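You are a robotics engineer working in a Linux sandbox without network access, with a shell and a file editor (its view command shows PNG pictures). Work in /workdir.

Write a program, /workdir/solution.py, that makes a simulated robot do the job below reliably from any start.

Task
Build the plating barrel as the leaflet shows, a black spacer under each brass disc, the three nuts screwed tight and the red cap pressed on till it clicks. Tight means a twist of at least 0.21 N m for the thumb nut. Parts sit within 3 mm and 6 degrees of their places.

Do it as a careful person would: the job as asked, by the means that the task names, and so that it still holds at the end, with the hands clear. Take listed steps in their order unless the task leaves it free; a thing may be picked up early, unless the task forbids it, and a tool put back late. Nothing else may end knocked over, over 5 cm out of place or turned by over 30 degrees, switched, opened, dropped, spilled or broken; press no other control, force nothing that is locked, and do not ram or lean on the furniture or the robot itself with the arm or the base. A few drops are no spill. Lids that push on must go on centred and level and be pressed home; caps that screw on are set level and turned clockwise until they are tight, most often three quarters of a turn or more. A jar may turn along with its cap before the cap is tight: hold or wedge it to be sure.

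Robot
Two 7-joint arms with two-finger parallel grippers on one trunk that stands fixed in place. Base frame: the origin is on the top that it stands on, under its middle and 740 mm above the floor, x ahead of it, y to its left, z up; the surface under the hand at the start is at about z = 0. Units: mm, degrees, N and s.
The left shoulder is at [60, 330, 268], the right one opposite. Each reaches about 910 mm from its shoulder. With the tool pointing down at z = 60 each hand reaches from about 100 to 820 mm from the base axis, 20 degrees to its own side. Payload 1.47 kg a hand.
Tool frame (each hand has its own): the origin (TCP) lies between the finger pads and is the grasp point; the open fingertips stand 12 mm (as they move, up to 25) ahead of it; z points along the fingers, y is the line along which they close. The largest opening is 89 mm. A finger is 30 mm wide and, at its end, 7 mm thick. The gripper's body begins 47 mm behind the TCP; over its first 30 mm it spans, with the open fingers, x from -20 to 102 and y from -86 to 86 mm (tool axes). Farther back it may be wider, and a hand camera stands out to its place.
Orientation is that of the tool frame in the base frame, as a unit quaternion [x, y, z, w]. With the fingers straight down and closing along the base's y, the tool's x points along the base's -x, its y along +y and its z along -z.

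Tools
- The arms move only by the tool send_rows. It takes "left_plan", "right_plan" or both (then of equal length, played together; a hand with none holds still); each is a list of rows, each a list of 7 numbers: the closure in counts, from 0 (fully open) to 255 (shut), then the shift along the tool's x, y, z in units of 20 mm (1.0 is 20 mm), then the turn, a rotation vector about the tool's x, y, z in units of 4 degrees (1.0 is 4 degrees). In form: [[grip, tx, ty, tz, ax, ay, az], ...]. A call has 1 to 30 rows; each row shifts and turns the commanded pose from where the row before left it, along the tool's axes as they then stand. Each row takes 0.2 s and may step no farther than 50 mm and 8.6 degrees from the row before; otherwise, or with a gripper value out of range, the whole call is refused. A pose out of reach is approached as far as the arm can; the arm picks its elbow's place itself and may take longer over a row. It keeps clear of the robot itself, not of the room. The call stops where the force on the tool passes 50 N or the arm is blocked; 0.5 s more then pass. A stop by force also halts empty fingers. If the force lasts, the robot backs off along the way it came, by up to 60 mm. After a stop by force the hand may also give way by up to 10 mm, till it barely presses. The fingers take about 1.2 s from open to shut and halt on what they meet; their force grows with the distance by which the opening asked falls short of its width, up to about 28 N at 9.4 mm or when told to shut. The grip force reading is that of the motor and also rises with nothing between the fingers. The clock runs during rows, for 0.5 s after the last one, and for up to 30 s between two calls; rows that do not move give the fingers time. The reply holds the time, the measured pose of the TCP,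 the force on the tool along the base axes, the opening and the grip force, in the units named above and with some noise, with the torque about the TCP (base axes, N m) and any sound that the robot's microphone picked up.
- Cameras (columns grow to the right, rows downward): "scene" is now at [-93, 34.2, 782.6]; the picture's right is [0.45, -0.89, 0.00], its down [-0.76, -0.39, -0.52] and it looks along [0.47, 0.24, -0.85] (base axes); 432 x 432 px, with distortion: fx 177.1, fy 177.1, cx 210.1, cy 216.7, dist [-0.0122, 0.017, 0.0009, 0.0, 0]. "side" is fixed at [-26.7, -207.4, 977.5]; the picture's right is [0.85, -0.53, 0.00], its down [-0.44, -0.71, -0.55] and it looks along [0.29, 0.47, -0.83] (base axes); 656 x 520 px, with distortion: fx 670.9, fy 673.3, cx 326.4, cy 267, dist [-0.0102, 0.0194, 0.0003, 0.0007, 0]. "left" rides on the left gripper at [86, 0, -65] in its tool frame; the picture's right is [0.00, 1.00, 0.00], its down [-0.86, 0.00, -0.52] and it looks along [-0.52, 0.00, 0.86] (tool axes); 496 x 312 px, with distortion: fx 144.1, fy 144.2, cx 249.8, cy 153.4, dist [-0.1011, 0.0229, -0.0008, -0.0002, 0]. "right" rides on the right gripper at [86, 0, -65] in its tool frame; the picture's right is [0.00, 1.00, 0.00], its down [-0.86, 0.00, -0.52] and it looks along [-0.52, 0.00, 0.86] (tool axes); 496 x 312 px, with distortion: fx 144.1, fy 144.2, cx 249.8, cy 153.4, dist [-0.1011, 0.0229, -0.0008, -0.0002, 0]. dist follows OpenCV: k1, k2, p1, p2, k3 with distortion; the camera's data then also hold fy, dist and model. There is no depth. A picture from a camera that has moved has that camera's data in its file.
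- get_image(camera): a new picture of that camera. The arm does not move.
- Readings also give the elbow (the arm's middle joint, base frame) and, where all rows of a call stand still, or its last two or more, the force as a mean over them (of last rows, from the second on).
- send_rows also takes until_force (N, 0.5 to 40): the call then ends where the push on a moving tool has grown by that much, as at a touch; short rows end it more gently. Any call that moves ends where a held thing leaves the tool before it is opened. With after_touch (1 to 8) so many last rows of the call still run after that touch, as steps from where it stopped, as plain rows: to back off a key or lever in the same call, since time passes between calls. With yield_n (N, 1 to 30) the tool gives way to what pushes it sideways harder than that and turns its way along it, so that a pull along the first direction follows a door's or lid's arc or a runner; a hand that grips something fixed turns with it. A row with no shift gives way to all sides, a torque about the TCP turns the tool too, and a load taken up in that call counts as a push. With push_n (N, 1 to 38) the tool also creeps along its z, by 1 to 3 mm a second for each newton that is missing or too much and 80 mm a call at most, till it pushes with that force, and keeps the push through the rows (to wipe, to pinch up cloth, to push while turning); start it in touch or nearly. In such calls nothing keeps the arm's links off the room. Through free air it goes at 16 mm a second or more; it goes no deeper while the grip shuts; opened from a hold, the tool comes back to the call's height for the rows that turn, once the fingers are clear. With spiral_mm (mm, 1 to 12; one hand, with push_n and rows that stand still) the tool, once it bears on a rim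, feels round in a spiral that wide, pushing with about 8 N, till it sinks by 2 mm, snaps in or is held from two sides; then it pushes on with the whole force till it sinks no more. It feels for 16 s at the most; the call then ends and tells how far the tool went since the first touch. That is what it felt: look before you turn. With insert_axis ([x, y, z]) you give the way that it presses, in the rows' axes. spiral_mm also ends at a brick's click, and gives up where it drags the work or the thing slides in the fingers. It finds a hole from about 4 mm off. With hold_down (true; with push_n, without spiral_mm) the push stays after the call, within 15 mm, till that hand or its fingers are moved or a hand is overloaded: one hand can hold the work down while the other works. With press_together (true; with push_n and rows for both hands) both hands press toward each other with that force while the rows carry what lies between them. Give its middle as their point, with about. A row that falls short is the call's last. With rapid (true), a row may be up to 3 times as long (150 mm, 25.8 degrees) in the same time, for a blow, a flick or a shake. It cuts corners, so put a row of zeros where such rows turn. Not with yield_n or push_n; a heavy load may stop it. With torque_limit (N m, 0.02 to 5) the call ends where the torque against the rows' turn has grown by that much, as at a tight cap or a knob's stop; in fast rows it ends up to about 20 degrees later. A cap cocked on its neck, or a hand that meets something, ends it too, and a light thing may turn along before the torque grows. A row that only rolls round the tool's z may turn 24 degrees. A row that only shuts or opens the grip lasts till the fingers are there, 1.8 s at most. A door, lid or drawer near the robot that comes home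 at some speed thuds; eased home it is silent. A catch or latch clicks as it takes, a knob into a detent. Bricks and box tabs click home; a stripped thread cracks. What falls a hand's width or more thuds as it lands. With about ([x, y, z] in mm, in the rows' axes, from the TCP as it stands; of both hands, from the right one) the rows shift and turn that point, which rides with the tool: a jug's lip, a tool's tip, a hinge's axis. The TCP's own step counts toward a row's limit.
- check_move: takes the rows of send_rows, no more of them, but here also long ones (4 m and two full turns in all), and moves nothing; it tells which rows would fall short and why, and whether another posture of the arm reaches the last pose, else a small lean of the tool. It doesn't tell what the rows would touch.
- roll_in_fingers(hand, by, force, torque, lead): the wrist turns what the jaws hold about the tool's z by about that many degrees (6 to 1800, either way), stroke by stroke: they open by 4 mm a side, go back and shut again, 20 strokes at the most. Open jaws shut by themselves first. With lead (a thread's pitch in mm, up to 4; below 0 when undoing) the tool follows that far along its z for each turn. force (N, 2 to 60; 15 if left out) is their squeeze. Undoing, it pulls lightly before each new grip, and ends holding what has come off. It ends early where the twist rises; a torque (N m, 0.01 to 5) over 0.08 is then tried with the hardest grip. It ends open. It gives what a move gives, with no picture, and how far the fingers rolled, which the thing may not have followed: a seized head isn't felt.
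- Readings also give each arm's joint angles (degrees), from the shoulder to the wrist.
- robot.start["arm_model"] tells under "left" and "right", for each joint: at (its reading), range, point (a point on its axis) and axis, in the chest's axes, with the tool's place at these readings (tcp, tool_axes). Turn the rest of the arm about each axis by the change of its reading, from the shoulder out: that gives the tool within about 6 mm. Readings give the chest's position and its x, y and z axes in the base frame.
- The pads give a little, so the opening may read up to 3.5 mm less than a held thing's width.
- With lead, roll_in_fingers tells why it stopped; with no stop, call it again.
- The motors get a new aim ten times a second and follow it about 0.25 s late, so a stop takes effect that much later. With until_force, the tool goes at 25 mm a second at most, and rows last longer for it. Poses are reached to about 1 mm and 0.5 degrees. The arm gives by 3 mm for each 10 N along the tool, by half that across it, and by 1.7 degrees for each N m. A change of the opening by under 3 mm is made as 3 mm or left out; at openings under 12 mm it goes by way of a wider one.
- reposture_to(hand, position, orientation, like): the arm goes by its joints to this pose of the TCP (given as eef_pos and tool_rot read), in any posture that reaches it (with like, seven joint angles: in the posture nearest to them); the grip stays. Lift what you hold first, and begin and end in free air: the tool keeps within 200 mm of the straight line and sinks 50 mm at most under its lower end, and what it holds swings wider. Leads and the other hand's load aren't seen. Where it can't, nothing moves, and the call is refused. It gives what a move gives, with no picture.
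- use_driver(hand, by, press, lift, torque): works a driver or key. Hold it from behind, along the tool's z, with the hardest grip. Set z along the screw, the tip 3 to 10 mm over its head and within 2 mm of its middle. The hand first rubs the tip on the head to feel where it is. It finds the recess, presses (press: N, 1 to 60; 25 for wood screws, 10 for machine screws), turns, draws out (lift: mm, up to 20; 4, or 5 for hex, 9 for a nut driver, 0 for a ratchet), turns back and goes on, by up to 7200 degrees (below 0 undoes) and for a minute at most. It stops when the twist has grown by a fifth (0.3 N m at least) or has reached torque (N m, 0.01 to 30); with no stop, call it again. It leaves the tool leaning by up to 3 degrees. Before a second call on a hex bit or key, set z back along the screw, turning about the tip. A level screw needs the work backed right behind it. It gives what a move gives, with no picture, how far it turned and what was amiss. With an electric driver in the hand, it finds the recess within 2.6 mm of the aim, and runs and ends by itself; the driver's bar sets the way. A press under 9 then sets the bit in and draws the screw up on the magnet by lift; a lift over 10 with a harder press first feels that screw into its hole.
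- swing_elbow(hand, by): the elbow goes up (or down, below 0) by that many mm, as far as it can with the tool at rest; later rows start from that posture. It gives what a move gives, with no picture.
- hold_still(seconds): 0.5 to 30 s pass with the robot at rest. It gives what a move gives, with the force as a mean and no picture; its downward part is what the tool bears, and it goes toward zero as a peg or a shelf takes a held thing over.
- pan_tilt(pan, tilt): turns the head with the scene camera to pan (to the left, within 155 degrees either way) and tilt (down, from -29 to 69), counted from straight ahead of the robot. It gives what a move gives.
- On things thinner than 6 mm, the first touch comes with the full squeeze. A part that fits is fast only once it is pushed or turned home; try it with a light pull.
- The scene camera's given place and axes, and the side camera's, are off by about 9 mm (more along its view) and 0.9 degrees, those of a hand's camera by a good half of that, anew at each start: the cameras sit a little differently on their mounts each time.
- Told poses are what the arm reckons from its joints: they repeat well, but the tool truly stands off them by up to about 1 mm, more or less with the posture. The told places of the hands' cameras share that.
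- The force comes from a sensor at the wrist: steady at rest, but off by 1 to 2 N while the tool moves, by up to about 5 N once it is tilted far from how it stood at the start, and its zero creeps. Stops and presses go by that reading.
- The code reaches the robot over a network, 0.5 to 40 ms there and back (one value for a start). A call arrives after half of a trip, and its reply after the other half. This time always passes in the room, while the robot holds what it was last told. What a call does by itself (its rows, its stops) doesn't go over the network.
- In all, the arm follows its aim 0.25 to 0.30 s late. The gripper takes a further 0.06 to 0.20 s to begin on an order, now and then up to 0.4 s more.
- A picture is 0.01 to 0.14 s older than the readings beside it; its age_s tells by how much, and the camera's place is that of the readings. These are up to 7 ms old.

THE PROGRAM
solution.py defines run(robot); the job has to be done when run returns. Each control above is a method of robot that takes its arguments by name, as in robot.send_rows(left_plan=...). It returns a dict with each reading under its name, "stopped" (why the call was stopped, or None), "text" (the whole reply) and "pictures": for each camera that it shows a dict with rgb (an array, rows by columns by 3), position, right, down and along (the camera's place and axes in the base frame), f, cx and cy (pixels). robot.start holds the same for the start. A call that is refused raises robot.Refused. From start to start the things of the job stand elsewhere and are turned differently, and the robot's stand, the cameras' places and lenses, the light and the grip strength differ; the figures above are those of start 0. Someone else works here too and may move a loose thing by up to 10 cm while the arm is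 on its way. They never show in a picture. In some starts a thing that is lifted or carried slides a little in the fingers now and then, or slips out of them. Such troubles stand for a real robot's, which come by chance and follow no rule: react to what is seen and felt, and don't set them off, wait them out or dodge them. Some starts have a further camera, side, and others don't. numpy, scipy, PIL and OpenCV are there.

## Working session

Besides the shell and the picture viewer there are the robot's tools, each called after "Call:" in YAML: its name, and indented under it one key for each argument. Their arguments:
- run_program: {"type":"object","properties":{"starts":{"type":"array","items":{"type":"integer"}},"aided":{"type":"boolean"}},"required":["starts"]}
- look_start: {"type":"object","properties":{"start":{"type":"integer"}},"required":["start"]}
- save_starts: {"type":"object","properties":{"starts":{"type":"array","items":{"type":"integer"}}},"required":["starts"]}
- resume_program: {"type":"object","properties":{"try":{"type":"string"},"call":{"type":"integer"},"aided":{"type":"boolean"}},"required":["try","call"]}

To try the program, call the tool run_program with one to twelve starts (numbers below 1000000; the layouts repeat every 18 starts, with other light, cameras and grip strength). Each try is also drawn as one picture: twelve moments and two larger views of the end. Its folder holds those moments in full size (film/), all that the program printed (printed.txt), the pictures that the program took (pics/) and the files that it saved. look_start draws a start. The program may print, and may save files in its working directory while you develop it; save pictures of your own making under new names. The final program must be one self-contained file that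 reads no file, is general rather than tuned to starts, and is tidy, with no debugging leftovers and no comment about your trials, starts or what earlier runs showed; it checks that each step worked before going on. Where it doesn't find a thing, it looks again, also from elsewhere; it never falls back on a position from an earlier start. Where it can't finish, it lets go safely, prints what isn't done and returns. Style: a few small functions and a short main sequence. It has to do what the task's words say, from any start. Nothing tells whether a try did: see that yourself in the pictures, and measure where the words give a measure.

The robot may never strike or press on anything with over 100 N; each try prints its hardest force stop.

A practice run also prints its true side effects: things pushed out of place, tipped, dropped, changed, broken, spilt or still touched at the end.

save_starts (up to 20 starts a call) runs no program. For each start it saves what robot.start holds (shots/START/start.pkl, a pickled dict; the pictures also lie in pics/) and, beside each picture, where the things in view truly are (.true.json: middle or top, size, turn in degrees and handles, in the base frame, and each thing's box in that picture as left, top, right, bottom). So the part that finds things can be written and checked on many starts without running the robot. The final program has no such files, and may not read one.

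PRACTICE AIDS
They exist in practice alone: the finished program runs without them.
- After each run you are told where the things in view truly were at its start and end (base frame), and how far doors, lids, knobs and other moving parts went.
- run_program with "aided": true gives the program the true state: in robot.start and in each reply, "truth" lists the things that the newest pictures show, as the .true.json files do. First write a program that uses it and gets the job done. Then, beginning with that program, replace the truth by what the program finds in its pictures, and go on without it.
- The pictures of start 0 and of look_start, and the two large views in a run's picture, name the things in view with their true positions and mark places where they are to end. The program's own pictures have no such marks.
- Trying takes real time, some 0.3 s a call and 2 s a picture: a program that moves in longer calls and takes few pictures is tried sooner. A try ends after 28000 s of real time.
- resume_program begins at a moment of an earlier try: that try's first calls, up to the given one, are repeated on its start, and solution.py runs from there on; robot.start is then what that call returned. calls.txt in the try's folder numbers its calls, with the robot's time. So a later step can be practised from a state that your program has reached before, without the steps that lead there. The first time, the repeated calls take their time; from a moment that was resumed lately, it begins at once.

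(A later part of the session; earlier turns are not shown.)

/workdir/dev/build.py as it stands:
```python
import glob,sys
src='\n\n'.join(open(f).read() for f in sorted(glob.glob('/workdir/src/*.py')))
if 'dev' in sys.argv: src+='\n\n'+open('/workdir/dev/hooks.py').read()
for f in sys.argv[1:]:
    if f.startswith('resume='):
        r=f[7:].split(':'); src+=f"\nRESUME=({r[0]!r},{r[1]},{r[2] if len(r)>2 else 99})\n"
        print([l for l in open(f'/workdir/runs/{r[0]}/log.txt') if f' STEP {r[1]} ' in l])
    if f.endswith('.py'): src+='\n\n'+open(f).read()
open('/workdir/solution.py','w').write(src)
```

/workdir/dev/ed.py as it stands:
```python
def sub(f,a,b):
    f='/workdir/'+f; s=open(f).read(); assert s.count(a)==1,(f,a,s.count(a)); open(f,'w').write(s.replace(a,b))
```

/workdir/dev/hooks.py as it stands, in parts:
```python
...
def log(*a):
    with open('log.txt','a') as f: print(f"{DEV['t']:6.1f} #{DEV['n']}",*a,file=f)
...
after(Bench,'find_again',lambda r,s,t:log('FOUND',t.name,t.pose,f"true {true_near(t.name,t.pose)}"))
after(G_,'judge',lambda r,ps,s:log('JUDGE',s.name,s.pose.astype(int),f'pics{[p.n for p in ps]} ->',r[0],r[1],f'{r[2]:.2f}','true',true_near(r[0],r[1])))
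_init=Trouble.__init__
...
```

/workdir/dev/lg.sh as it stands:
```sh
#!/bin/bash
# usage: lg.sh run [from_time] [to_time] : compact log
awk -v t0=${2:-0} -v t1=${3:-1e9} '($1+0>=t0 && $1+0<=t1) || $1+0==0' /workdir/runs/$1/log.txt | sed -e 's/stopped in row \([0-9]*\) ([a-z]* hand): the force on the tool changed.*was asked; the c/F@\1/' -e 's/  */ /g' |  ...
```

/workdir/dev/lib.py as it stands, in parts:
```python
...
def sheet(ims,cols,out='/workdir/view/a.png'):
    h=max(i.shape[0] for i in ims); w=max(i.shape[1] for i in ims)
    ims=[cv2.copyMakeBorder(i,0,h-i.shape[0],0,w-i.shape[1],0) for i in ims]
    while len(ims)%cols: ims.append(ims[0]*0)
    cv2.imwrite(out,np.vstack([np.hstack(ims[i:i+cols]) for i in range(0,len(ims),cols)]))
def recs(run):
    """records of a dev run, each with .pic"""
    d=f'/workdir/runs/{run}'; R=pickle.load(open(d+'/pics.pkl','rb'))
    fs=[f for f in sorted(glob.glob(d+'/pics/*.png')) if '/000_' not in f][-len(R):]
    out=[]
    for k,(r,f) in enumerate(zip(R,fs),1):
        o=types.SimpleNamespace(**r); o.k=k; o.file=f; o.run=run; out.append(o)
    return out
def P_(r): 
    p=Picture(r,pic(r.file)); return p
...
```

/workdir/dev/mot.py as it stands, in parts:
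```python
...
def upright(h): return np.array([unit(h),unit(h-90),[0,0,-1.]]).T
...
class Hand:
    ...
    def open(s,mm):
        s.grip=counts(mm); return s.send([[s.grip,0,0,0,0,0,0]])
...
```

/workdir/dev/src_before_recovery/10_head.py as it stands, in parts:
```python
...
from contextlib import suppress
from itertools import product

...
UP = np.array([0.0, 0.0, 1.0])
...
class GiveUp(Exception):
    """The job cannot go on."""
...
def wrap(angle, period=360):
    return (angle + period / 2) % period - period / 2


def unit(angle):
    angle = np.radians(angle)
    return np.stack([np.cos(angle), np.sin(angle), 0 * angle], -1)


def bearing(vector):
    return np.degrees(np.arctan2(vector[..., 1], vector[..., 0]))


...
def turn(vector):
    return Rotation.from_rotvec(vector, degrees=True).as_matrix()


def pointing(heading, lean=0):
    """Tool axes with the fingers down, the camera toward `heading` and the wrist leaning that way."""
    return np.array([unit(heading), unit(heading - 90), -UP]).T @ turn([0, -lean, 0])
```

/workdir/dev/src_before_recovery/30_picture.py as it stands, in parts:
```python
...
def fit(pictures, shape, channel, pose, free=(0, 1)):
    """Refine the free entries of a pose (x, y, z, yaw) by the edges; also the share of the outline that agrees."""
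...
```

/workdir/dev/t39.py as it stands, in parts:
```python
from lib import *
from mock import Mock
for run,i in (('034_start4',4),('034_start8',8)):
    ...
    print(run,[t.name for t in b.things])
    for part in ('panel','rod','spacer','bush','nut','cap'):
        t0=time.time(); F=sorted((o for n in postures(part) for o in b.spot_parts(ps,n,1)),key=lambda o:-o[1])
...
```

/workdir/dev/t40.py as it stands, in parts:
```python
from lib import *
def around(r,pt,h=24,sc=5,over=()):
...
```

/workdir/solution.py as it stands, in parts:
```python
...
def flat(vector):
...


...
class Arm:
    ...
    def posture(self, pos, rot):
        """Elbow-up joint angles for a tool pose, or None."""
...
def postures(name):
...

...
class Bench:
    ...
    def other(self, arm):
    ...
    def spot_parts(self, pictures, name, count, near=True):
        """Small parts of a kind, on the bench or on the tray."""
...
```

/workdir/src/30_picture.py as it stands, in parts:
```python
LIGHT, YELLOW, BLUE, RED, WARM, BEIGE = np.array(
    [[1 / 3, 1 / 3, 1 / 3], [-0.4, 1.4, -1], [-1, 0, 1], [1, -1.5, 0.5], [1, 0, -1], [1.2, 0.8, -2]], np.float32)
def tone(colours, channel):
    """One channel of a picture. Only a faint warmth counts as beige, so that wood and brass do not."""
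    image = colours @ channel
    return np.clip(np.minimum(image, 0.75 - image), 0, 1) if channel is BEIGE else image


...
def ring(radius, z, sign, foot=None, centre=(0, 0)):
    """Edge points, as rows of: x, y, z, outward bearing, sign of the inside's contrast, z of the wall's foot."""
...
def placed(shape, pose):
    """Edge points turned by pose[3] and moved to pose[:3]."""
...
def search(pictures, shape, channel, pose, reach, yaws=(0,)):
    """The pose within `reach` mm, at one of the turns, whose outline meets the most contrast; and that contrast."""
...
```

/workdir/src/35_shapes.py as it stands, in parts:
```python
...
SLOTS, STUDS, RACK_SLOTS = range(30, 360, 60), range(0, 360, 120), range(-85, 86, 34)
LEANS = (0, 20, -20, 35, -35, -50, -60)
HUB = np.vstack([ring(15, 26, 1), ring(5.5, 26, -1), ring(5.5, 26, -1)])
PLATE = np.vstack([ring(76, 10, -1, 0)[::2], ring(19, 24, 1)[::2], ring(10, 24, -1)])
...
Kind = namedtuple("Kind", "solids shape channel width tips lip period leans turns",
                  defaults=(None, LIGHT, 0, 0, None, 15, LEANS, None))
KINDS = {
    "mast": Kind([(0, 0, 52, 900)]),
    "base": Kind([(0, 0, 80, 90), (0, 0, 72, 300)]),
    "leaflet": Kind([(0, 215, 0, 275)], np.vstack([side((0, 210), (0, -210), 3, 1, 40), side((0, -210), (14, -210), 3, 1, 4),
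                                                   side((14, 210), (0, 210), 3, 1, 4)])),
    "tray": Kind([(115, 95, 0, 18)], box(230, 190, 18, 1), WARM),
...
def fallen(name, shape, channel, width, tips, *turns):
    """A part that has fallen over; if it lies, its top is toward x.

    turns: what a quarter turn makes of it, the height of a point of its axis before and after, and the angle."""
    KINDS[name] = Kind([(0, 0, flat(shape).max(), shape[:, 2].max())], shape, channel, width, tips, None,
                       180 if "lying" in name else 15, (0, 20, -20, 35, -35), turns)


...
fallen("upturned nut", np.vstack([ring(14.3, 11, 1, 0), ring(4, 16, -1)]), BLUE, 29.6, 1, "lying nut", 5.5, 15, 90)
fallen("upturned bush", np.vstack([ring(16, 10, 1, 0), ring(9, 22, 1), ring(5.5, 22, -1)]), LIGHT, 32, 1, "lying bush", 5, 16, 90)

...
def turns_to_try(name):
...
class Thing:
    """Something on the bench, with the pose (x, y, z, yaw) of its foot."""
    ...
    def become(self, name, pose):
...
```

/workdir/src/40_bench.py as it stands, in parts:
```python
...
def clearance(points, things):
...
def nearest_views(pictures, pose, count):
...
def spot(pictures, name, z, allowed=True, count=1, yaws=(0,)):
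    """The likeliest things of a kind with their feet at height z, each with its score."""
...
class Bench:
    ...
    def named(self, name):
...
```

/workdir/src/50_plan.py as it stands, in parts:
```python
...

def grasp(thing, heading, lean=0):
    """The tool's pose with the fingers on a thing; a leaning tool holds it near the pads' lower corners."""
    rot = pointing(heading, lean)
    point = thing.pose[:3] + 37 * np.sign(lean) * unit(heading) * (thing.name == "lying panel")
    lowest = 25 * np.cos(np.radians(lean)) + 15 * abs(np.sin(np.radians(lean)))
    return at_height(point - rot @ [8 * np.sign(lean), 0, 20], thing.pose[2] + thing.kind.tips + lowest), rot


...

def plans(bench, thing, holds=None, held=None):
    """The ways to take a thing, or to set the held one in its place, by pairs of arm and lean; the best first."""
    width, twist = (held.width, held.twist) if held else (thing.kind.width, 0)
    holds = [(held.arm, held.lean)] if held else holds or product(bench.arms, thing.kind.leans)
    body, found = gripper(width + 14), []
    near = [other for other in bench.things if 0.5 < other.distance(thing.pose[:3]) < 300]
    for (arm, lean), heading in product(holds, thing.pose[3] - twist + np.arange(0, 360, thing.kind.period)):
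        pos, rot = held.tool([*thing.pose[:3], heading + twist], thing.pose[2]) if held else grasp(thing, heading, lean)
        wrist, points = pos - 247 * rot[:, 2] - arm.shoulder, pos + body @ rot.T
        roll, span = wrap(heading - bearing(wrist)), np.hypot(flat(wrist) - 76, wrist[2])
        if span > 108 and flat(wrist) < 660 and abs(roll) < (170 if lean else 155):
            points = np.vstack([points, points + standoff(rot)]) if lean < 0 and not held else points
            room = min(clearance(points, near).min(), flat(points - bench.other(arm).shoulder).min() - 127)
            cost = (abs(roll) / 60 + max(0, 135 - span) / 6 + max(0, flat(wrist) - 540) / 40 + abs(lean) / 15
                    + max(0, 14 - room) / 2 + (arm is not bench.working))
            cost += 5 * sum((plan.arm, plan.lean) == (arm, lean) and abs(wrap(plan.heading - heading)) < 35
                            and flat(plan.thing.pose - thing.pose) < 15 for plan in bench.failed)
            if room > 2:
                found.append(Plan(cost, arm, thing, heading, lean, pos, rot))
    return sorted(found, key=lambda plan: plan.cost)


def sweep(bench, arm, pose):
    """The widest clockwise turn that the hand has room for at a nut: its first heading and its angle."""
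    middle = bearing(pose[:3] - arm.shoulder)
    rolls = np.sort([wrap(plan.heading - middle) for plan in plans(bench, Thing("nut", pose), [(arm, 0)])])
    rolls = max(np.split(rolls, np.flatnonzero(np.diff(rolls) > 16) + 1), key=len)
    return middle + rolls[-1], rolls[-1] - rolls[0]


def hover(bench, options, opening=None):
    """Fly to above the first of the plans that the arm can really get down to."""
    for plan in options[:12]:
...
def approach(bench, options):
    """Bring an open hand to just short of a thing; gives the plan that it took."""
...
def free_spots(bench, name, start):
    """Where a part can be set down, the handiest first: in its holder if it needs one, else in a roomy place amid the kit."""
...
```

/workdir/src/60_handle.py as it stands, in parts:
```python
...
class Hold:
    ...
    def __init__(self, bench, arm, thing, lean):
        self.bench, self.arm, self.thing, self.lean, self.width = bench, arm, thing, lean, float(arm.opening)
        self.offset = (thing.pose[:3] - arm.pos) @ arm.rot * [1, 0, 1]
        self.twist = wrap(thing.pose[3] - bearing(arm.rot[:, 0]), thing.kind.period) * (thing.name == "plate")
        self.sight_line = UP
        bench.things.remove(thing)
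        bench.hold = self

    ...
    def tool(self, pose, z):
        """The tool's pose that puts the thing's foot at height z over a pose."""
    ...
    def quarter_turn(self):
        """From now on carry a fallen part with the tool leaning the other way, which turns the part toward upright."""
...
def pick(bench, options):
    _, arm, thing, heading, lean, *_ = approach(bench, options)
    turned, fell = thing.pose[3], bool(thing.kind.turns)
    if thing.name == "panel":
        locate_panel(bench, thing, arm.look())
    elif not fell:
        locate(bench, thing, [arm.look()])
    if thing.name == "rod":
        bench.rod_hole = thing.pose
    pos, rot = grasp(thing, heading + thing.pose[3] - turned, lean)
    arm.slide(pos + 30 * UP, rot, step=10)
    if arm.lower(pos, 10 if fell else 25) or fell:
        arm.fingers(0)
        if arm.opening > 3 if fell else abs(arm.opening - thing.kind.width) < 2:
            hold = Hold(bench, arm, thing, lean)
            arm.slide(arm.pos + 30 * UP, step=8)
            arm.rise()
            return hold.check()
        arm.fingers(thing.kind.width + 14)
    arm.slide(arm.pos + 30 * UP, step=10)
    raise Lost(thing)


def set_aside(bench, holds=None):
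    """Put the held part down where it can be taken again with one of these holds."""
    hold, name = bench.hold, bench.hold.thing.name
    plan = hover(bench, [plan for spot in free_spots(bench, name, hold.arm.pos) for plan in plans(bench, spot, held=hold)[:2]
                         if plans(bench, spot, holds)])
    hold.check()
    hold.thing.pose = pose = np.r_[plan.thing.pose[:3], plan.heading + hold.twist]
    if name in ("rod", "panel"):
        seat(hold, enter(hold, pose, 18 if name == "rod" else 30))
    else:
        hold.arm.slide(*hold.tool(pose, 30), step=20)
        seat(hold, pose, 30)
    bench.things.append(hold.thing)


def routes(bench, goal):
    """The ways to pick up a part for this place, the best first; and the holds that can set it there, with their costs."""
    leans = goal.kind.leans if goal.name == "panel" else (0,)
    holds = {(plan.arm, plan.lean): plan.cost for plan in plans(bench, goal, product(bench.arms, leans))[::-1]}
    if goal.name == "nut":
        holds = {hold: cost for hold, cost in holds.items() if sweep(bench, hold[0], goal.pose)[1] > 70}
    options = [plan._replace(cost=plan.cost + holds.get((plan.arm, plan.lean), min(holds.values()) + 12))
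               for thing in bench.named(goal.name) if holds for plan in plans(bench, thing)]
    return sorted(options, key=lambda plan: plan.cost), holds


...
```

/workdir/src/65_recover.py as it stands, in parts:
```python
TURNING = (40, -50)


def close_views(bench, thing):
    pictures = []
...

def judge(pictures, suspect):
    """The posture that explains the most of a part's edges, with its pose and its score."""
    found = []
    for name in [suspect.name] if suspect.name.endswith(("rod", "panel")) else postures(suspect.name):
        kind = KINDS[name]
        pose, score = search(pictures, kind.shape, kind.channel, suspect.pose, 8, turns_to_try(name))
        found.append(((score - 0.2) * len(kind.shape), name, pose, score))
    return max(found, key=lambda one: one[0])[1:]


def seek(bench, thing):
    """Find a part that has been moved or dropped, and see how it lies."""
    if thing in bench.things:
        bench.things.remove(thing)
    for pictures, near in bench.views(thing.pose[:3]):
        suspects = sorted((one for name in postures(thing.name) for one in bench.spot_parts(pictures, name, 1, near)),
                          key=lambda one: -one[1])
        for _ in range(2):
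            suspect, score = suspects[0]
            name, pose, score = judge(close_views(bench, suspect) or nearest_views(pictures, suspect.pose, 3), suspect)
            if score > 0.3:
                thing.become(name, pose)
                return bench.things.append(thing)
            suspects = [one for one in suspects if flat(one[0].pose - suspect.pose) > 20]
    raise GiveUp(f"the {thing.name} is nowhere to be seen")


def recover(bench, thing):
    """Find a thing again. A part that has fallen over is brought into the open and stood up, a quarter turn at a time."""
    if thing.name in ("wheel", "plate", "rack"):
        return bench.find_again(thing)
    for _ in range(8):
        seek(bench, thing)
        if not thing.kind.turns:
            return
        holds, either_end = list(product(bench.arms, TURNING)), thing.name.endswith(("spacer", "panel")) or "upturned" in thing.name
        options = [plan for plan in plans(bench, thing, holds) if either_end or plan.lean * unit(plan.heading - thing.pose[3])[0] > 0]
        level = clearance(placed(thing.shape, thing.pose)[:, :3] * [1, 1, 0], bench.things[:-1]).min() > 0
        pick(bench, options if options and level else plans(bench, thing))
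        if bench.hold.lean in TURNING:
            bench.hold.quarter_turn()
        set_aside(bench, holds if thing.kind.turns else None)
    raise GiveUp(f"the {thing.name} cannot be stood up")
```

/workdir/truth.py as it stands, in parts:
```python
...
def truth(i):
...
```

```bash
cd /workdir; python3 - <<'E'
import sys; sys.path.insert(0,'dev')
from ed import sub
sub('src/30_picture.py','''    """One channel of a picture. Only a faint warmth counts as beige, so that wood and brass do not."""
    image = colours @ channel
    return np.clip(np.minimum(image, 0.75 - image), 0, 1) if channel is BEIGE else image
''','''    """One channel of a picture. Only patches of faint warmth count as beige, so that wood and brass do not."""
    image = colours @ channel
    if channel is BEIGE:
        image = cv2.morphologyEx(np.clip(2 * np.minimum(image, 0.75 - image), 0, 1), cv2.MORPH_OPEN, np.ones((5, 5)))
    return image
''')
sub('src/35_shapes.py','np.vstack([ring(16, 10, 1, 0), ring(9, 22, 1), ring(5.5, 22, -1)])','np.vstack([ring(9, 22, 1), ring(5.5, 22, -1)])')
E
cd dev; sed -i "s/for part in ('panel','rod','spacer','bush','nut','cap'):/for part in sys.argv[1:]:/" t39.py; python3 t39.py panel bush
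```

```text
034_start4 ['mast', 'base', 'base', 'wheel', 'tray', 'rack', 'panel', 'panel', 'panel', 'leaflet', 'leaflet', 'disc', 'disc', 'plate']
panel 6.0s true [(208, 212, 53, 3), (276, 220, 53, 4), (279, 310, 9, 90), (308, 223, 53, 0), (330, 160, 3, 90), (342, 227, 53, 0)]
    lying panel   [330 158   0  12] 0.42
    lying panel   [278 308   0 176] 0.39
    panel         [206 212   8  96] 0.28
    lying panel   [ 236 -242   18   92] 0.24
    panel         [240 216   8  96] 0.19
    lying panel   [ 214 -284    0   60] 0.13
    lying panel   [ 254 -312   18    0] 0.10
bush 4.2s true [(126, 154, 11, 180)]
    bush          [ 244 -302   18    0] 0.36
    lying bush    [ 362 -108   18   12] 0.34
    bush          [ 306 -306   18    0] 0.27
    upturned bush [126 154   0   0] 0.25
    bush          [312 316   0   0] 0.24
    lying bush    [ 298 -302   18  312] 0.21
    lying bush    [ 268 -234   18  156] 0.20
034_start8 ['mast', 'base', 'base', 'wheel', 'tray', 'rack', 'panel', 'panel', 'panel', 'panel', 'leaflet', 'leaflet', 'disc', 'plate']
panel 7.1s true [(156, 478, 3, 90), (220, 390, 3, 90), (298, 295, 53, 0), (332, 298, 53, 0), (366, 301, 53, 0), (400, 303, 53, 0)]
    lying panel   [220 388   0  72] 0.50
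    lying panel   [156 478   0 120] 0.44
    panel         [230 291   8  95] 0.12
    lying panel   [ 380 -150    0  104] 0.09
    lying panel   [ 228 -230   18   16] 0.09
    lying panel   [ 352 -108   18  132] 0.06
    lying panel   [ 188 -168   18  108] 0.06
bush 4.8s true [(309, -83, 17, 0)]
    bush          [308 -84   6   0] 0.82
    bush          [254 -96  18   0] 0.46
    bush          [ 268 -150   18    0] 0.45
    bush          [ 216 -222   18    0] 0.34
    lying bush    [320 -94  18   0] 0.30
    lying bush    [304 -66  18 156] 0.26
    lying bush    [ 260 -144   18  312] 0.25
```

```bash
cd /workdir; python3 - <<'E'
import sys; sys.path.insert(0,'dev')
from ed import sub
sub('src/65_recover.py','''def seek(bench, thing):''','''def suspects(bench, name, pictures, near):
    """The likeliest places of a part, in whatever posture."""
    found = sorted((one for posture in postures(name) for one in bench.spot_parts(pictures, posture, 1, near)), key=lambda one: -one[1])
    found = [thing for thing, _ in found]
    return [thing for count, thing in enumerate(found) if all(flat(thing.pose - other.pose) > 20 for other in found[:count])]


def seek(bench, thing):''')
sub('src/65_recover.py','''        suspects = sorted((one for name in postures(thing.name) for one in bench.spot_parts(pictures, name, 1, near)),
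                          key=lambda one: -one[1])
        for _ in range(2):
            suspect, score = suspects[0]
''','''        for suspect in suspects(bench, thing.name, pictures, near)[:3]:
''')
sub('src/65_recover.py','''            suspects = [one for one in suspects if flat(one[0].pose - suspect.pose) > 20]
''','')
E
python3 dev/build.py dev; python3 -m py_compile solution.py
```

```text
(no output)
```

Call:
run_program:
  starts: [18,19]
  aided: true

```text
start 18: the program ran to its end; ended at 673 s after 470 calls; force stops 0; side effects: none; picture: runs/035_start18/film.png
truly, at the start (base frame, mm): barrel gear wheel middle [300.0, 238.0, 65.0], turned -91.0 degrees; punched panel middle [197.0, 415.0, 53.0], turned -77.0 degrees; punched panel middle [230.0, 423.0, 53.0], turned -77.0 degrees; punched panel middle [263.0, 431.0, 53.0], turned -77.0 degrees; punched panel middle [296.0, 438.0, 53.0], turned -77.0 degrees; punched panel middle [329.0, 446.0, 53.0], turned -77.0 degrees; punched panel middle [363.0, 454.0, 53.0], turned -77.0 degrees; contact rod middle [350.0, 55.0, 74.0], turned -90.0 degrees; spacer middle [432.0, 322.0, 8.0], turned -93.0 degrees; contact disc middle [429.0, 268.0, 4.0], turned -123.0 degrees; spacer middle [447.0, 171.0, 8.0], turned 116.0 degrees; contact disc middle [288.0, -1.0, 22.0], turned -90.0 degrees; spacer middle [170.0, 223.0, 8.0], turned -7.0 degrees; contact disc middle [288.0, -57.0, 22.0], turned -90.0 degrees; end plate middle [237.0, 614.0, 12.0], turned 161.0 degrees; bearing bush middle [161.0, 284.0, 11.0], turned -16.0 degrees
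truly, at the end (base frame, mm): barrel gear wheel middle [300.0, 238.0, 65.0], turned -91.0 degrees; punched panel middle [197.0, 415.0, 53.0], turned -77.0 degrees; punched panel middle [230.0, 423.0, 53.0], turned -77.0 degrees; punched panel middle [263.0, 431.0, 53.0], turned -77.0 degrees; punched panel middle [296.0, 438.0, 53.0], turned -77.0 degrees; punched panel middle [329.0, 446.0, 53.0], turned -77.0 degrees; punched panel middle [363.0, 454.0, 53.0], turned -77.0 degrees; contact rod middle [300.0, 238.0, 82.0], turned -63.0 degrees; spacer middle [399.0, 351.0, 8.0], turned -140.0 degrees; contact disc middle [429.0, 268.0, 4.0], turned -123.0 degrees; spacer middle [300.0, 239.0, 38.0], turned 125.0 degrees; contact disc middle [300.0, 238.0, 50.0], turned -54.0 degrees; spacer middle [170.0, 223.0, 8.0], turned -7.0 degrees; contact disc middle [288.0, -57.0, 22.0], turned -90.0 degrees; end plate middle [237.0, 614.0, 12.0], turned 161.0 degrees; bearing bush middle [161.0, 284.0, 11.0], turned -16.0 degrees
Trouble: the spacer is not where it should be.
Stopped because the lying spacer cannot be stood up. Not done: spacer 2, disc 2, spacer 3, disc 3, panel 1, panel 2, panel 3, panel 4, panel 5, panel 6, end plate, nut 1, nut 2, nut 3, bush, cap, putting the barrel back.

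start 19: the program ran to its end; ended at 242 s after 131 calls; force stops 0; side effects: none; picture: runs/035_start19/film.png
truly, at the start (base frame, mm): barrel gear wheel middle [316.0, 316.0, 65.0], turned -81.0 degrees; punched panel middle [112.0, 481.0, 53.0], turned -69.0 degrees; punched panel middle [144.0, 493.0, 53.0], turned -69.0 degrees; punched panel middle [176.0, 506.0, 53.0], turned -69.0 degrees; punched panel middle [207.0, 518.0, 53.0], turned -69.0 degrees; punched panel middle [239.0, 530.0, 53.0], turned -69.0 degrees; punched panel middle [271.0, 542.0, 53.0], turned -69.0 degrees; contact rod middle [358.0, 166.0, 74.0], turned -87.0 degrees; spacer middle [131.0, 199.0, 8.0], turned 72.0 degrees; contact disc middle [181.0, 243.0, 4.0], turned -173.0 degrees; spacer middle [183.0, 294.0, 8.0], turned -100.0 degrees; contact disc middle [299.0, 107.0, 22.0], turned -87.0 degrees; spacer middle [196.0, 337.0, 8.0], turned -59.0 degrees; contact disc middle [302.0, 51.0, 22.0], turned -87.0 degrees; end plate middle [168.0, 697.0, 12.0], turned -6.0 degrees; bearing bush middle [448.0, 141.0, 11.0], turned 116.0 degrees
truly, at the end (base frame, mm): barrel gear wheel middle [316.0, 316.0, 65.0], turned -81.0 degrees; punched panel middle [112.0, 481.0, 53.0], turned -69.0 degrees; punched panel middle [144.0, 493.0, 53.0], turned -69.0 degrees; punched panel middle [176.0, 506.0, 53.0], turned -69.0 degrees; punched panel middle [207.0, 518.0, 53.0], turned -69.0 degrees; punched panel middle [239.0, 530.0, 53.0], turned -69.0 degrees; punched panel middle [271.0, 542.0, 53.0], turned -69.0 degrees; contact rod middle [316.0, 316.0, 82.0], turned -67.0 degrees; spacer middle [74.0, 240.0, 8.0], turned 72.0 degrees; contact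 disc middle [181.0, 243.0, 4.0], turned -173.0 degrees; spacer middle [183.0, 294.0, 8.0], turned -100.0 degrees; contact disc middle [299.0, 107.0, 22.0], turned -87.0 degrees; spacer middle [196.0, 337.0, 8.0], turned -59.0 degrees; contact disc middle [302.0, 51.0, 22.0], turned -87.0 degrees; end plate middle [168.0, 697.0, 12.0], turned -6.0 degrees; bearing bush middle [448.0, 141.0, 11.0], turned 116.0 degrees
Trouble: the spacer is not where it should be.
Trouble: neither hand can get there.
Trouble: neither hand can get there.
Trouble: neither hand can get there.
Trouble: neither hand can get there.
Trouble: neither hand can get there.
Trouble: neither hand can get there.
Trouble: neither hand can get there.
Stopped because neither hand can get there. Not done: spacer 1, disc 1, spacer 2, disc 2, spacer 3, disc 3, panel 1, panel 2, panel 3, panel 4, panel 5, panel 6, end plate, nut 1, nut 2, nut 3, bush, cap, putting the barrel back.
```

```bash
cd /workdir; dev/lg.sh 035_start18 0 420 200 | head -90; echo; dev/lg.sh 035_start19 90 1000 200 | head -70
```

```text
 0.0 #0 STEP 0 survey
 67.0 #47 survey wheel[301 238 0 87] tray[288 -24 0 270] rack[280 434 0 102] plate[239 616 0 100] leaflet[ 436 -468 0 0] leaflet[506 334 0 -2] rod[350 59 9 270] cap[350 -52 18 270] nut[482 -18 0 0] nu
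 67.0 #47 STEP 1 fit_rod
 94.7 #50 hover rod l [350 59 9] h=-45 lean=0 cost=0.1
 96.1 #52 locate rod pic21 moved [ 1.7 -4.5 0. ] score 0.48 support 0.75 err [1.7 0.5 0. ]
 100.7 #55 held rod 10.0
 104.7 #59 hover rod l [301 238 16] h=-17 lean=0 cost=0.1
 105.5 #61 inhand rod true-est(tool) [-1.1 0.7 0.7] tilt 1.0 op 10.0
 105.5 #61 locate wheel pic22 moved [ 0.3 0.8 -0.3] score 0.52 support 0.56 err [ 1.7 1.6 -1.4]
 105.5 #61 scan pic22 shift -0.0 score 0.11
 105.5 #61 offset rod [ -0.1 -0. 128.7]
 107.7 #64 inhand rod true-est(tool) [-1.1 0.7 0.6] tilt 0.0 op 10.0
 107.7 #64 locate wheel pic23 moved [-0.3 0. 0.2] score 0.46 support 0.43 err [ 1.4 1.6 -1.2]
 107.7 #64 scan pic23 shift -0.0 score 0.11
 107.7 #64 offset rod [ -0.1 -0. 128.7]
 118.8 #73 shows rod pic24 0.56+0.70 dz -0.0 true [300. 239. 17. -63. 0.]
 118.8 #73 STEP 2 thread spacer 30
 126.3 #77 hover spacer l [448 170 0] h=-30 lean=0 cost=0.2
 128.3 #79 locate spacer pic25 moved [1.8 1.1 0. ] score 0.90 support 0.55 err [2.8 0.1 4. ]
 132.8 #82 held spacer 17.8
 137.7 #86 hover spacer l [301 239 78] h=-17 lean=0 cost=0.1
 138.9 #88 inhand spacer true-est(tool) [-2.3 0.2 -0.5] tilt 0.0 op 17.8
 138.9 #88 locate wheel pic26 moved [-0.2 -0. 0.2] score 0.48 support 0.48 err [ 1.2 1.6 -0.9]
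 138.9 #88 scan pic26 shift -2.2 score 0.26
 138.9 #88 offset spacer [-2.3 0. 27.8]
 151.5 #97 shows spacer pic27 0.49+0.67 dz 1.2 true [300. 238. 30. 125. 0.]
 151.5 #97 STEP 3 thread disc 46
 159.5 #101 hover disc l [286 0 18] h=-60 lean=0 cost=0.1
 162.3 #103 locate disc pic28 moved [ 3.4 -0.4 0. ] score 0.58 support 0.59 err [ 1.4 0.6 -30. ]
 166.8 #106 held disc 35.5
 171.2 #110 hover disc l [301 239 78] h=-17 lean=0 cost=0.1
 172.4 #112 inhand disc true-est(tool) [-0.1 0.1 0.2] tilt 0.0 op 35.5
 172.4 #112 locate wheel pic29 moved [ 0.2 0.2 -0.1] score 0.45 support 0.47 err [ 1.4 1.8 -1. ]
 172.4 #112 scan pic29 shift -0.0 score 0.09
 172.4 #112 offset disc [-0.1 -0. 25.9]
 185.4 #121 shows disc pic30 0.58+0.69 dz -0.7 true [300. 238. 46. -54. 0.]
 185.4 #121 STEP 4 thread spacer 54
 190.8 #125 hover spacer l [434 320 0] h=60 lean=0 cost=1.1
 192.8 #127 locate spacer pic31 moved [-0.4 13.6 0. ] score 0.35 support 0.46 err [ -9.4 -14.4 -27. ]
 200.0 #132 TROUBLE the spacer is not where it should be ['thread', 'fetch', 'pick', '__init__']
 217.0 #142 hover spacer l [456 374 0] h=15 lean=-35 cost=3.7
 224.7 #149 hover spacer l [456 374 0] h=30 lean=0 cost=0.4
 230.3 #155 hover spacer l [456 374 0] h=60 lean=20 cost=2.1
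 232.4 #157 JUDGE spacer [456 374 0 0] pics[35, 36, 37] -> lying spacer [455. 374. 0. 240.] 0.81 true [454. 373. 0. -93. 0.]
 235.7 #161 hover lying spacer l [455 374 0] h=60 lean=20 cost=2.1
 243.9 #165 held lying spacer 18.1
 248.7 #169 hover lying spacer l [400 351 0] h=45 lean=20 cost=1.9
 272.4 #184 hover spacer l [400 352 0] h=135 lean=-35 cost=4.8
 281.5 #191 hover spacer l [400 352 0] h=0 lean=0 cost=0.1
 287.1 #197 hover spacer l [400 352 0] h=0 lean=20 cost=1.4
 289.2 #199 JUDGE spacer [400 352 0 0] pics[41, 42, 43] -> lying spacer [400. 351. 0. 0.] 0.80 true [ 399. 350. 0. -108. 0.]
 292.9 #203 hover lying spacer l [400 351 0] h=0 lean=0 cost=0.1
 301.3 #207 held lying spacer 18.1
 306.9 #211 hover lying spacer l [400 351 0] h=45 lean=0 cost=5.7
 313.4 #214 ! l [399.7 351.3 26.7] F [ 0. -0.4 -0.4] T [0.05, -0.01, 0.0] op 18.1 FORCE
 331.8 #226 hover spacer l [400 352 0] h=135 lean=-35 cost=4.8
 340.9 #233 hover spacer l [400 352 0] h=0 lean=0 cost=0.1
 346.6 #239 hover spacer l [400 352 0] h=0 lean=20 cost=1.4
 348.6 #241 JUDGE spacer [400 352 0 0] pics[47, 48, 49] -> lying spacer [400. 352. 0. 0.] 0.81 true [398. 351. 0. -63. 0.]
 352.4 #245 hover lying spacer l [400 352 0] h=0 lean=0 cost=0.1
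 360.7 #249 held lying spacer 18.1
 366.2 #253 hover lying spacer l [400 351 0] h=45 lean=0 cost=5.7
 390.6 #268 hover spacer l [400 354 0] h=135 lean=-35 cost=4.8
 399.8 #275 hover spacer l [400 354 0] h=0 lean=0 cost=0.1
 405.4 #281 hover spacer l [400 354 0] h=0 lean=20 cost=1.4
 407.4 #283 JUDGE spacer [400 354 0 0] pics[53, 54, 55] -> lying spacer [400. 352. 0. 0.] 0.80 true [399. 351. 0. -17. 0.]
 411.1 #287 hover lying spacer l [400 352 0] h=0 lean=0 cost=0.1
 419.5 #291 held lying spacer 18.1

 0.0 #0 STEP 0 survey
 95.4 #51 hover rod l [357 169 8] h=-27 lean=0 cost=0.1
 96.8 #53 locate rod pic21 moved [ 0.9 -2.8 0. ] score 0.40 support 0.54 err [0.5 0.3 0. ]
 101.3 #56 held rod 10.0
 105.4 #60 hover rod l [316 316 16] h=-7 lean=0 cost=0.1
 106.2 #62 inhand rod true-est(tool) [-0.1 0.6 0. ] tilt 0.0 op 10.0
 106.2 #62 locate wheel pic22 moved [ 0.4 0.5 -0.1] score 0.49 support 0.53 err [ 0.8 1.1 -0.8]
 106.2 #62 scan pic22 shift -0.2 score 0.10
 106.2 #62 offset rod [ 0. 0. 129.4]
 108.4 #65 inhand rod true-est(tool) [-1.1 0.8 0.3] tilt 0.0 op 10.0
 108.4 #65 locate wheel pic23 moved [-0.5 -0.5 -0. ] score 0.43 support 0.46 err [ 0.3 0.6 -0.8]
 108.4 #65 scan pic23 shift -0.2 score 0.10
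 108.4 #65 offset rod [ 0. 0. 129.4]
 118.2 #74 shows rod pic24 0.52+0.73 dz 1.3 true [316. 316. 17. -67. 0.]
 118.2 #74 STEP 2 thread spacer 30
 126.2 #78 hover spacer l [132 200 0] h=-60 lean=20 cost=13.4
 128.4 #80 locate spacer pic25 moved [-0.4 -0.3 0. ] score 0.97 support 0.91 err [ 0.6 0.7 -12. ]
 135.3 #85 TROUBLE the spacer is not where it should be ['thread', 'fetch', 'pick', '__init__']
 146.1 #92 TROUBLE neither hand can get there ['close_views', 'approach', 'g', 'hover']
 146.1 #92 TROUBLE neither hand can get there ['close_views', 'approach', 'g', 'hover']
 146.1 #92 TROUBLE neither hand can get there ['close_views', 'approach', 'g', 'hover']
 146.1 #92 JUDGE spacer [ 76 242 0 0] pics[28, 26, 27] -> lying spacer [ 76. 240. 0. 216.] 0.93 true [ 74. 240. 0. 72. 0.]
 146.1 #92 TROUBLE neither hand can get there ['pick', 'approach', 'g', 'hover']
 161.2 #98 TROUBLE neither hand can get there ['close_views', 'approach', 'g', 'hover']
 161.2 #98 TROUBLE neither hand can get there ['close_views', 'approach', 'g', 'hover']
 161.2 #98 TROUBLE neither hand can get there ['close_views', 'approach', 'g', 'hover']
 161.2 #98 JUDGE spacer [ 76 240 0 0] pics[31, 29, 30] -> lying spacer [ 76. 240. 0. 192.] 0.92 true [ 74. 240. 0. 72. 0.]
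 161.2 #98 TROUBLE neither hand can get there ['pick', 'approach', 'g', 'hover']
 175.6 #104 TROUBLE neither hand can get there ['close_views', 'approach', 'g', 'hover']
 175.6 #104 TROUBLE neither hand can get there ['close_views', 'approach', 'g', 'hover']
 175.6 #104 TROUBLE neither hand can get there ['close_views', 'approach', 'g', 'hover']
 175.6 #104 JUDGE spacer [ 76 240 0 0] pics[34, 32, 33] -> lying spacer [ 76. 240. 0. 192.] 0.91 true [ 74. 240. 0. 72. 0.]
 175.6 #104 TROUBLE neither hand can get there ['pick', 'approach', 'g', 'hover']
 189.4 #110 TROUBLE neither hand can get there ['close_views', 'approach', 'g', 'hover']
 189.4 #110 TROUBLE neither hand can get there ['close_views', 'approach', 'g', 'hover']
 189.4 #110 TROUBLE neither hand can get there ['close_views', 'approach', 'g', 'hover']
 189.4 #110 JUDGE spacer [ 76 240 0 0] pics[37, 35, 36] -> lying spacer [ 76. 240. 0. 192.] 0.93 true [ 74. 240. 0. 72. 0.]
 189.4 #110 TROUBLE neither hand can get there ['pick', 'approach', 'g', 'hover']
 203.2 #116 TROUBLE neither hand can get there ['close_views', 'approach', 'g', 'hover']
 203.2 #116 TROUBLE neither hand can get there ['close_views', 'approach', 'g', 'hover']
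 203.2 #116 TROUBLE neither hand can get there ['close_views', 'approach', 'g', 'hover']
 203.2 #116 JUDGE spacer [ 76 240 0 0] pics[40, 38, 39] -> lying spacer [ 76. 240. 0. 192.] 0.92 true [ 74. 240. 0. 72. 0.]
 203.2 #116 TROUBLE neither hand can get there ['pick', 'approach', 'g', 'hover']
 218.2 #122 TROUBLE neither hand can get there ['close_views', 'approach', 'g', 'hover']
 218.2 #122 TROUBLE neither hand can get there ['close_views', 'approach', 'g', 'hover']
 218.2 #122 TROUBLE neither hand can get there ['close_views', 'approach', 'g', 'hover']
 218.2 #122 JUDGE spacer [ 76 240 0 0] pics[43, 41, 42] -> lying spacer [ 76. 240. 0. 192.] 0.92 true [ 74. 240. 0. 72. 0.]
 218.2 #122 TROUBLE neither hand can get there ['pick', 'approach', 'g', 'hover']
 231.9 #128 TROUBLE neither hand can get there ['close_views', 'approach', 'g', 'hover']
 231.9 #128 TROUBLE neither hand can get there ['close_views', 'approach', 'g', 'hover']
 231.9 #128 TROUBLE neither hand can get there ['close_views', 'approach', 'g', 'hover']
 231.9 #128 JUDGE spacer [ 76 240 0 0] pics[46, 44, 45] -> lying spacer [ 76. 240. 0. 180.] 0.92 true [ 74. 240. 0. 72. 0.]
 231.9 #128 TROUBLE neither hand can get there ['pick', 'approach', 'g', 'hover']
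 242.1 #131 end cpu 54.149360169
```

```bash
cd /workdir/dev; cat > t41.py <<'E'
from t40 import *
R=recs('035_start18'); ims=[]
for k,pt in ((31,(438,335,8)),(35,(454,373,8)),(36,(454,373,8)),(37,(454,373,8)),(41,(399,350,8)),(42,(399,350,8)),(43,(399,350,8)),(25,(447,171,8))):
    ims.append(around(R[k-1],pt,24 if k!=31 else 40,5 if k!=31 else 3))
sheet(ims,4)
E
python3 t41.py; grep -n "" ../runs/035_start19/moves.txt | sed -n 52,66p | cut -c1-170
```

```text
52: 128.4 #79 send l [131.3 200.7  86.1] F [-0.3 -0.2  0.4] T [0.03, -0.04, -0.03] op 32.0   
53: 129.6 #81 send l [131.4 200.4  60.9] F [-0.4 -0.1  0.5] T [0.01, -0.06, -0.03] op 32.0   
54: 131.3 #82 send l [131.6 199.8  30.8] F [-0.3  0.   0.4] T [-0.03, -0.04, -0.01] op 32.0 {'until_force': 6}  
55: 132.7 #83 send l [131.6 199.8  30.7] F [-0.3  0.   0.6] T [-0.03, -0.06, -0.02] op 0.0   
56: 134.0 #84 send l [131.6 199.8  30.7] F [-0.2 -0.1  0.7] T [-0.02, -0.05, -0.02] op 32.0   
57: 135.3 #85 send l [131.2 200.3  60.9] F [-0.4 -0.1  0.5] T [0.01, -0.06, -0.03] op 32.0   
58: 137.2 #86 send l [132.  200.1 290. ] F [-0.7  0.   0.3] T [0.0, -0.1, -0.04] op 32.0   
59: 140.1 #87 repo l [200.7 161.5 290.2] F [-0.2  0.1 -0.2] T [-0.01, -0.02, 0.0] op 32.0   
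60: 143.1 #89 repo l [165.8 137.2 289.9] F [ 0.3 -0.2 -0.3] T [0.02, 0.05, -0.01] op 32.0   
61: 146.1 #91 repo l [127.7 121.3 289.8] F [ 0.2 -0.1  0. ] T [0.01, 0.04, -0.01] op 32.0   
62: 155.1 #93 repo l [159.9 134.5 289.9] F [-0.1 -0.2  0.1] T [0.03, -0.01, -0.01] op 32.0   
63: 158.1 #95 repo l [ 99.1 113.7 289.9] F [0.2 0.  0. ] T [0.0, 0.03, -0.01] op 32.0   
64: 161.2 #97 repo l [ 33.1 112.2 290. ] F [ 0.3  0.4 -0.3] T [-0.04, 0.04, -0.01] op 32.0   
65: 169.5 #99 repo l [160.5 134.7 290. ] F [ 0.2 -0.2 -0.2] T [0.03, 0.04, -0.02] op 32.0   
66: 172.5 #101 repo l [ 98.8 113.7 290.1] F [ 0.  -0.2 -0.2] T [0.03, 0.0, 0.0] op 32.0   
```

View /workdir/view/a.png

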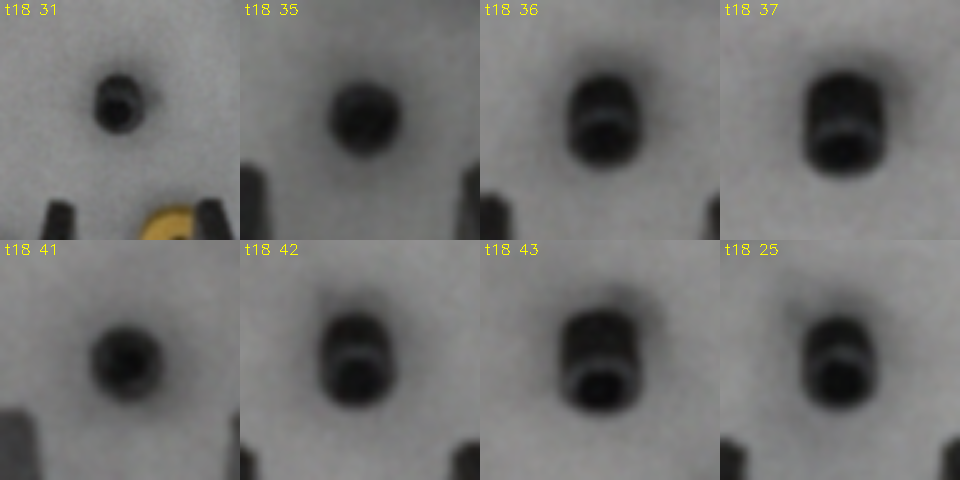

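```bash
cd /workdir; python3 - <<'E'
import sys; sys.path.insert(0,'dev')
from ed import sub
# shapes: small lying parts can also be taken by their ends
sub('src/35_shapes.py','''    KINDS[name] = Kind([(0, 0, flat(shape).max(), shape[:, 2].max())], shape, channel, width, tips, None,
                       180 if "lying" in name else 15, (0, 20, -20, 35, -35), turns)
''','''    radius = flat(shape).max()
    KINDS[name] = Kind([(0, 0, radius, shape[:, 2].max())], shape, channel, width, tips, None,
                       15 if "upturned" in name else 90 if radius < 30 else 180, (0, 20, -20, 35, -35), turns)
''')
sub('src/35_shapes.py','''LEANS = (0, 20, -20, 35, -35, -50, -60)
''','''LEANS, TURNING = (0, 20, -20, 35, -35, -50, -60), (40, -50)
''')
sub('src/65_recover.py','''TURNING = (40, -50)


''','')
sub('src/50_plan.py','''def grasp(thing, heading, lean=0):
    """The tool's pose with the fingers on a thing; a leaning tool holds it near the pads' lower corners."""
    rot = pointing(heading, lean)
    point = thing.pose[:3] + 37 * np.sign(lean) * unit(heading) * (thing.name == "lying panel")
''','''def grasp(thing, heading, lean=0, short=0):
    """The tool's pose with the fingers on a thing, or so far short of its middle; a leaning tool uses the pads' lower corners."""
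    rot = pointing(heading, lean)
    point = thing.pose[:3] + (short + 37 * (thing.name == "lying panel")) * np.sign(lean) * unit(heading)
''')
sub('src/50_plan.py','''def plans(bench, thing, holds=None, held=None):''','''def rights(thing, heading, lean):
    """Whether a quarter turn from this grip would bring a fallen part nearer to upright."""
    along = np.sign(lean) * unit(heading - thing.pose[3])[0]
    return "upturned" in thing.name or (abs(along) if thing.name.endswith(("spacer", "panel")) else along) > 0.5


def plans(bench, thing, holds=None, held=None, short=0):''')
sub('src/50_plan.py','''holds = [(held.arm, held.lean)] if held else holds or product(bench.arms, thing.kind.leans)''','''holds = [(held.arm, held.lean)] if held else list(holds or product(bench.arms, thing.kind.leans))''')
sub('src/50_plan.py','''        pos, rot = held.tool([*thing.pose[:3], heading + twist], thing.pose[2]) if held else grasp(thing, heading, lean)
''','''        if thing.kind.turns and lean in TURNING and not held and not rights(thing, heading, lean):
            continue
        pos, rot = held.tool([*thing.pose[:3], heading + twist], thing.pose[2]) if held else grasp(thing, heading, lean, short)
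''')
sub('src/50_plan.py','''                    + max(0, 14 - room) / 2 + (arm is not bench.working))''','''                    + max(0, 14 - room) / 2 + (arm is not bench.working) + short)''')
sub('src/50_plan.py','''    return sorted(found, key=lambda plan: plan.cost)


def sweep''','''    return sorted(found, key=lambda plan: plan.cost)


def grips(bench, thing):
    """All ways to take a thing; in a tight corner, the fingers stop short of its middle."""
    for short in (0, 7, 14):
        options = plans(bench, thing, short=short)
        if options or short + 7 > thing.solids[0][3]:
            break
    return options


def sweep''')
sub('src/60_handle.py','''        self.twist = wrap(thing.pose[3] - bearing(arm.rot[:, 0]), thing.kind.period) * (thing.name == "plate")
''','''        self.twist = wrap(thing.pose[3] - bearing(arm.rot[:, 0])) if thing.name.startswith(("plate", "lying")) else 0
''')
sub('src/60_handle.py','''    _, arm, thing, heading, lean, *_ = approach(bench, options)
    turned, fell = thing.pose[3], bool(thing.kind.turns)
''','''    _, arm, thing, _, lean, pos, rot = approach(bench, options)
    before, fell = thing.pose, bool(thing.kind.turns)
''')
sub('src/60_handle.py','''    pos, rot = grasp(thing, heading + thing.pose[3] - turned, lean)
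''','''    spin = turn((thing.pose - before)[3] * UP)
    pos, rot = thing.pose[:3] + spin @ (pos - before[:3]), spin @ rot
''')
sub('src/60_handle.py','''    plan = hover(bench, [plan for spot in free_spots(bench, name, hold.arm.pos) for plan in plans(bench, spot, held=hold)[:2]
                         if plans(bench, spot, holds)])
''','''    options = (plan for spot in free_spots(bench, name, hold.arm.pos) for plan in plans(bench, spot, held=hold)[:2]
               if plans(bench, Thing(name, [*spot.pose[:3], plan.heading + hold.twist]), holds))
    plan = hover(bench, list(islice(options, 12)))
''')
sub('src/10_head.py','import product','import islice, product')
sub('src/60_handle.py','''for thing in bench.named(goal.name) if holds for plan in plans(bench, thing)]''','''for thing in bench.named(goal.name) if holds for plan in grips(bench, thing)]''')
s=open('src/65_recover.py').read()
a=s.index('def judge'); b=s.index('def suspects')
s=s[:a]+'''def judge(pictures, suspect, expected):
    """The posture whose outline fits a part best, the expected one if in doubt; with its pose and its score."""
    found = []
    for name in [suspect.name] if suspect.name.endswith(("rod", "panel")) else postures(suspect.name):
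        kind = KINDS[name]
        pose, score = search(pictures, kind.shape, kind.channel, suspect.pose, 8, turns_to_try(name))
        pose, support = fit(pictures, kind.shape, kind.channel, pose, (0, 1, 3) if "lying" in name else (0, 1))
        found.append((score + support + 0.1 * (name == expected), name, pose, score))
    return max(found, key=lambda one: one[0])[1:]


'''+s[b:]
s=s.replace('nearest_views(pictures, suspect.pose, 3), suspect)','nearest_views(pictures, suspect.pose, 3), suspect, thing.name)')
s=s.replace('''                thing.become(name, pose)
''','''                if name == thing.name and flat(pose - thing.pose) < 25:  # its ends may look alike, but it lies as it was laid
                    pose[3] = thing.pose[3] + wrap(pose[3] - thing.pose[3], 180)
                thing.become(name, pose)
''')
a=s.index('        holds, either_end')
s=s[:a]+'''        holds = list(product(bench.arms, TURNING))
        level = clearance(placed(thing.shape, thing.pose)[:, :3] * [1, 1, 0], bench.things[:-1]).min() > 0
        pick(bench, level and plans(bench, thing, holds) or grips(bench, thing))
        if bench.hold.lean in TURNING:
            bench.hold.quarter_turn()
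        set_aside(bench, holds if thing.kind.turns else None)
    raise GiveUp(f"the {thing.name} cannot be stood up")
'''
open('src/65_recover.py','w').write(s)
sub('dev/hooks.py','lambda r,ps,s:log(\'JUDGE\'','lambda r,ps,s,e:log(\'JUDGE\'')
E
cat > dev/t42.py <<'E'
from lib import *
def table(ps,name,pose):
    out=[]
    for n in postures(name):
        k=KINDS[n]; p,s=search(ps,k.shape,k.channel,np.array(pose,float),8,turns_to_try(n)); p,u=fit(ps,k.shape,k.channel,p,(0,1,3) if 'lying' in n else (0,1))
        out.append(f"{n.split()[0][:5]} {s:.2f}+{u:.2f}={s+u:.2f}"+(f" y{p[3]:.0f}" if 'lying' in n else ''))
    return ' | '.join(out)
if __name__=='__main__':
  R=recs('035_start18')
  for ks,pt in (((35,36,37),(456,374,0,0)),((41,42,43),(400,352,0,0)),((47,48,49),(400,352,0,0))):
    print(table([P_(R[k-1]) for k in ks],'spacer',pt), '|| top', table([P_(R[ks[0]-1])],'spacer',pt))
E
cd dev; python3 t42.py; python3 -c "
from data import *
import json
print(json.dumps([t for t in truth(0) if 'spacer' in t['name']][0]))
from lib import *
r=recs('034_start4')[-1]
for r in recs('034_start4')[-10:]:
  for t in r.truth:
    if t['tilt']>20: print({k:v for k,v in t.items() if k!='box'})
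" | sort -u | cut -c1-330
```

```text
space 0.88+0.61=1.49 | lying 0.81+0.51=1.32 y230 || top space 0.86+0.91=1.77 | lying 0.74+0.58=1.31 y144
space 0.88+0.59=1.47 | lying 0.80+0.61=1.42 y1 || top space 0.88+1.00=1.88 | lying 0.76+0.62=1.38 y55
space 0.89+0.62=1.51 | lying 0.81+0.56=1.37 y-2 || top space 0.88+0.95=1.84 | lying 0.76+0.62=1.38 y259
{"name": "spacer", "centre": [432.0, 322.0, 8.0], "size": [18.0, 18.0, 16.0], "yaw": -93.0, "tilt": 0, "foot_top_z": [0.0, 16.0], "box": [171, 128, 180, 137]}
{'name': 'bearing bush', 'centre': [126.0, 154.0, 11.0], 'size': [32.0, 32.0, 22.0], 'yaw': -143.0, 'tilt': 180, 'foot_top_z': [0.0, 22.0]}
{'name': 'contact rod', 'centre': [357.0, -75.0, 26.0], 'size': [24.0, 24.0, 131.0], 'yaw': -174.0, 'tilt': 94, 'foot_top_z': [4.0, 48.0]}
{'name': 'punched panel', 'centre': [279.0, 310.0, 9.0], 'size': [48.0, 5.0, 90.0], 'yaw': -96.0, 'tilt': 90, 'foot_top_z': [0.0, 17.0]}
{'name': 'punched panel', 'centre': [330.0, 160.0, 3.0], 'size': [48.0, 5.0, 90.0], 'yaw': 102.0, 'tilt': 90, 'foot_top_z': [0.0, 5.0]}
{'name': 'spacer', 'centre': [169.0, -6.0, 9.0], 'size': [18.0, 18.0, 16.0], 'yaw': 4.0, 'tilt': 90, 'foot_top_z': [-3.0, 21.0]}
```

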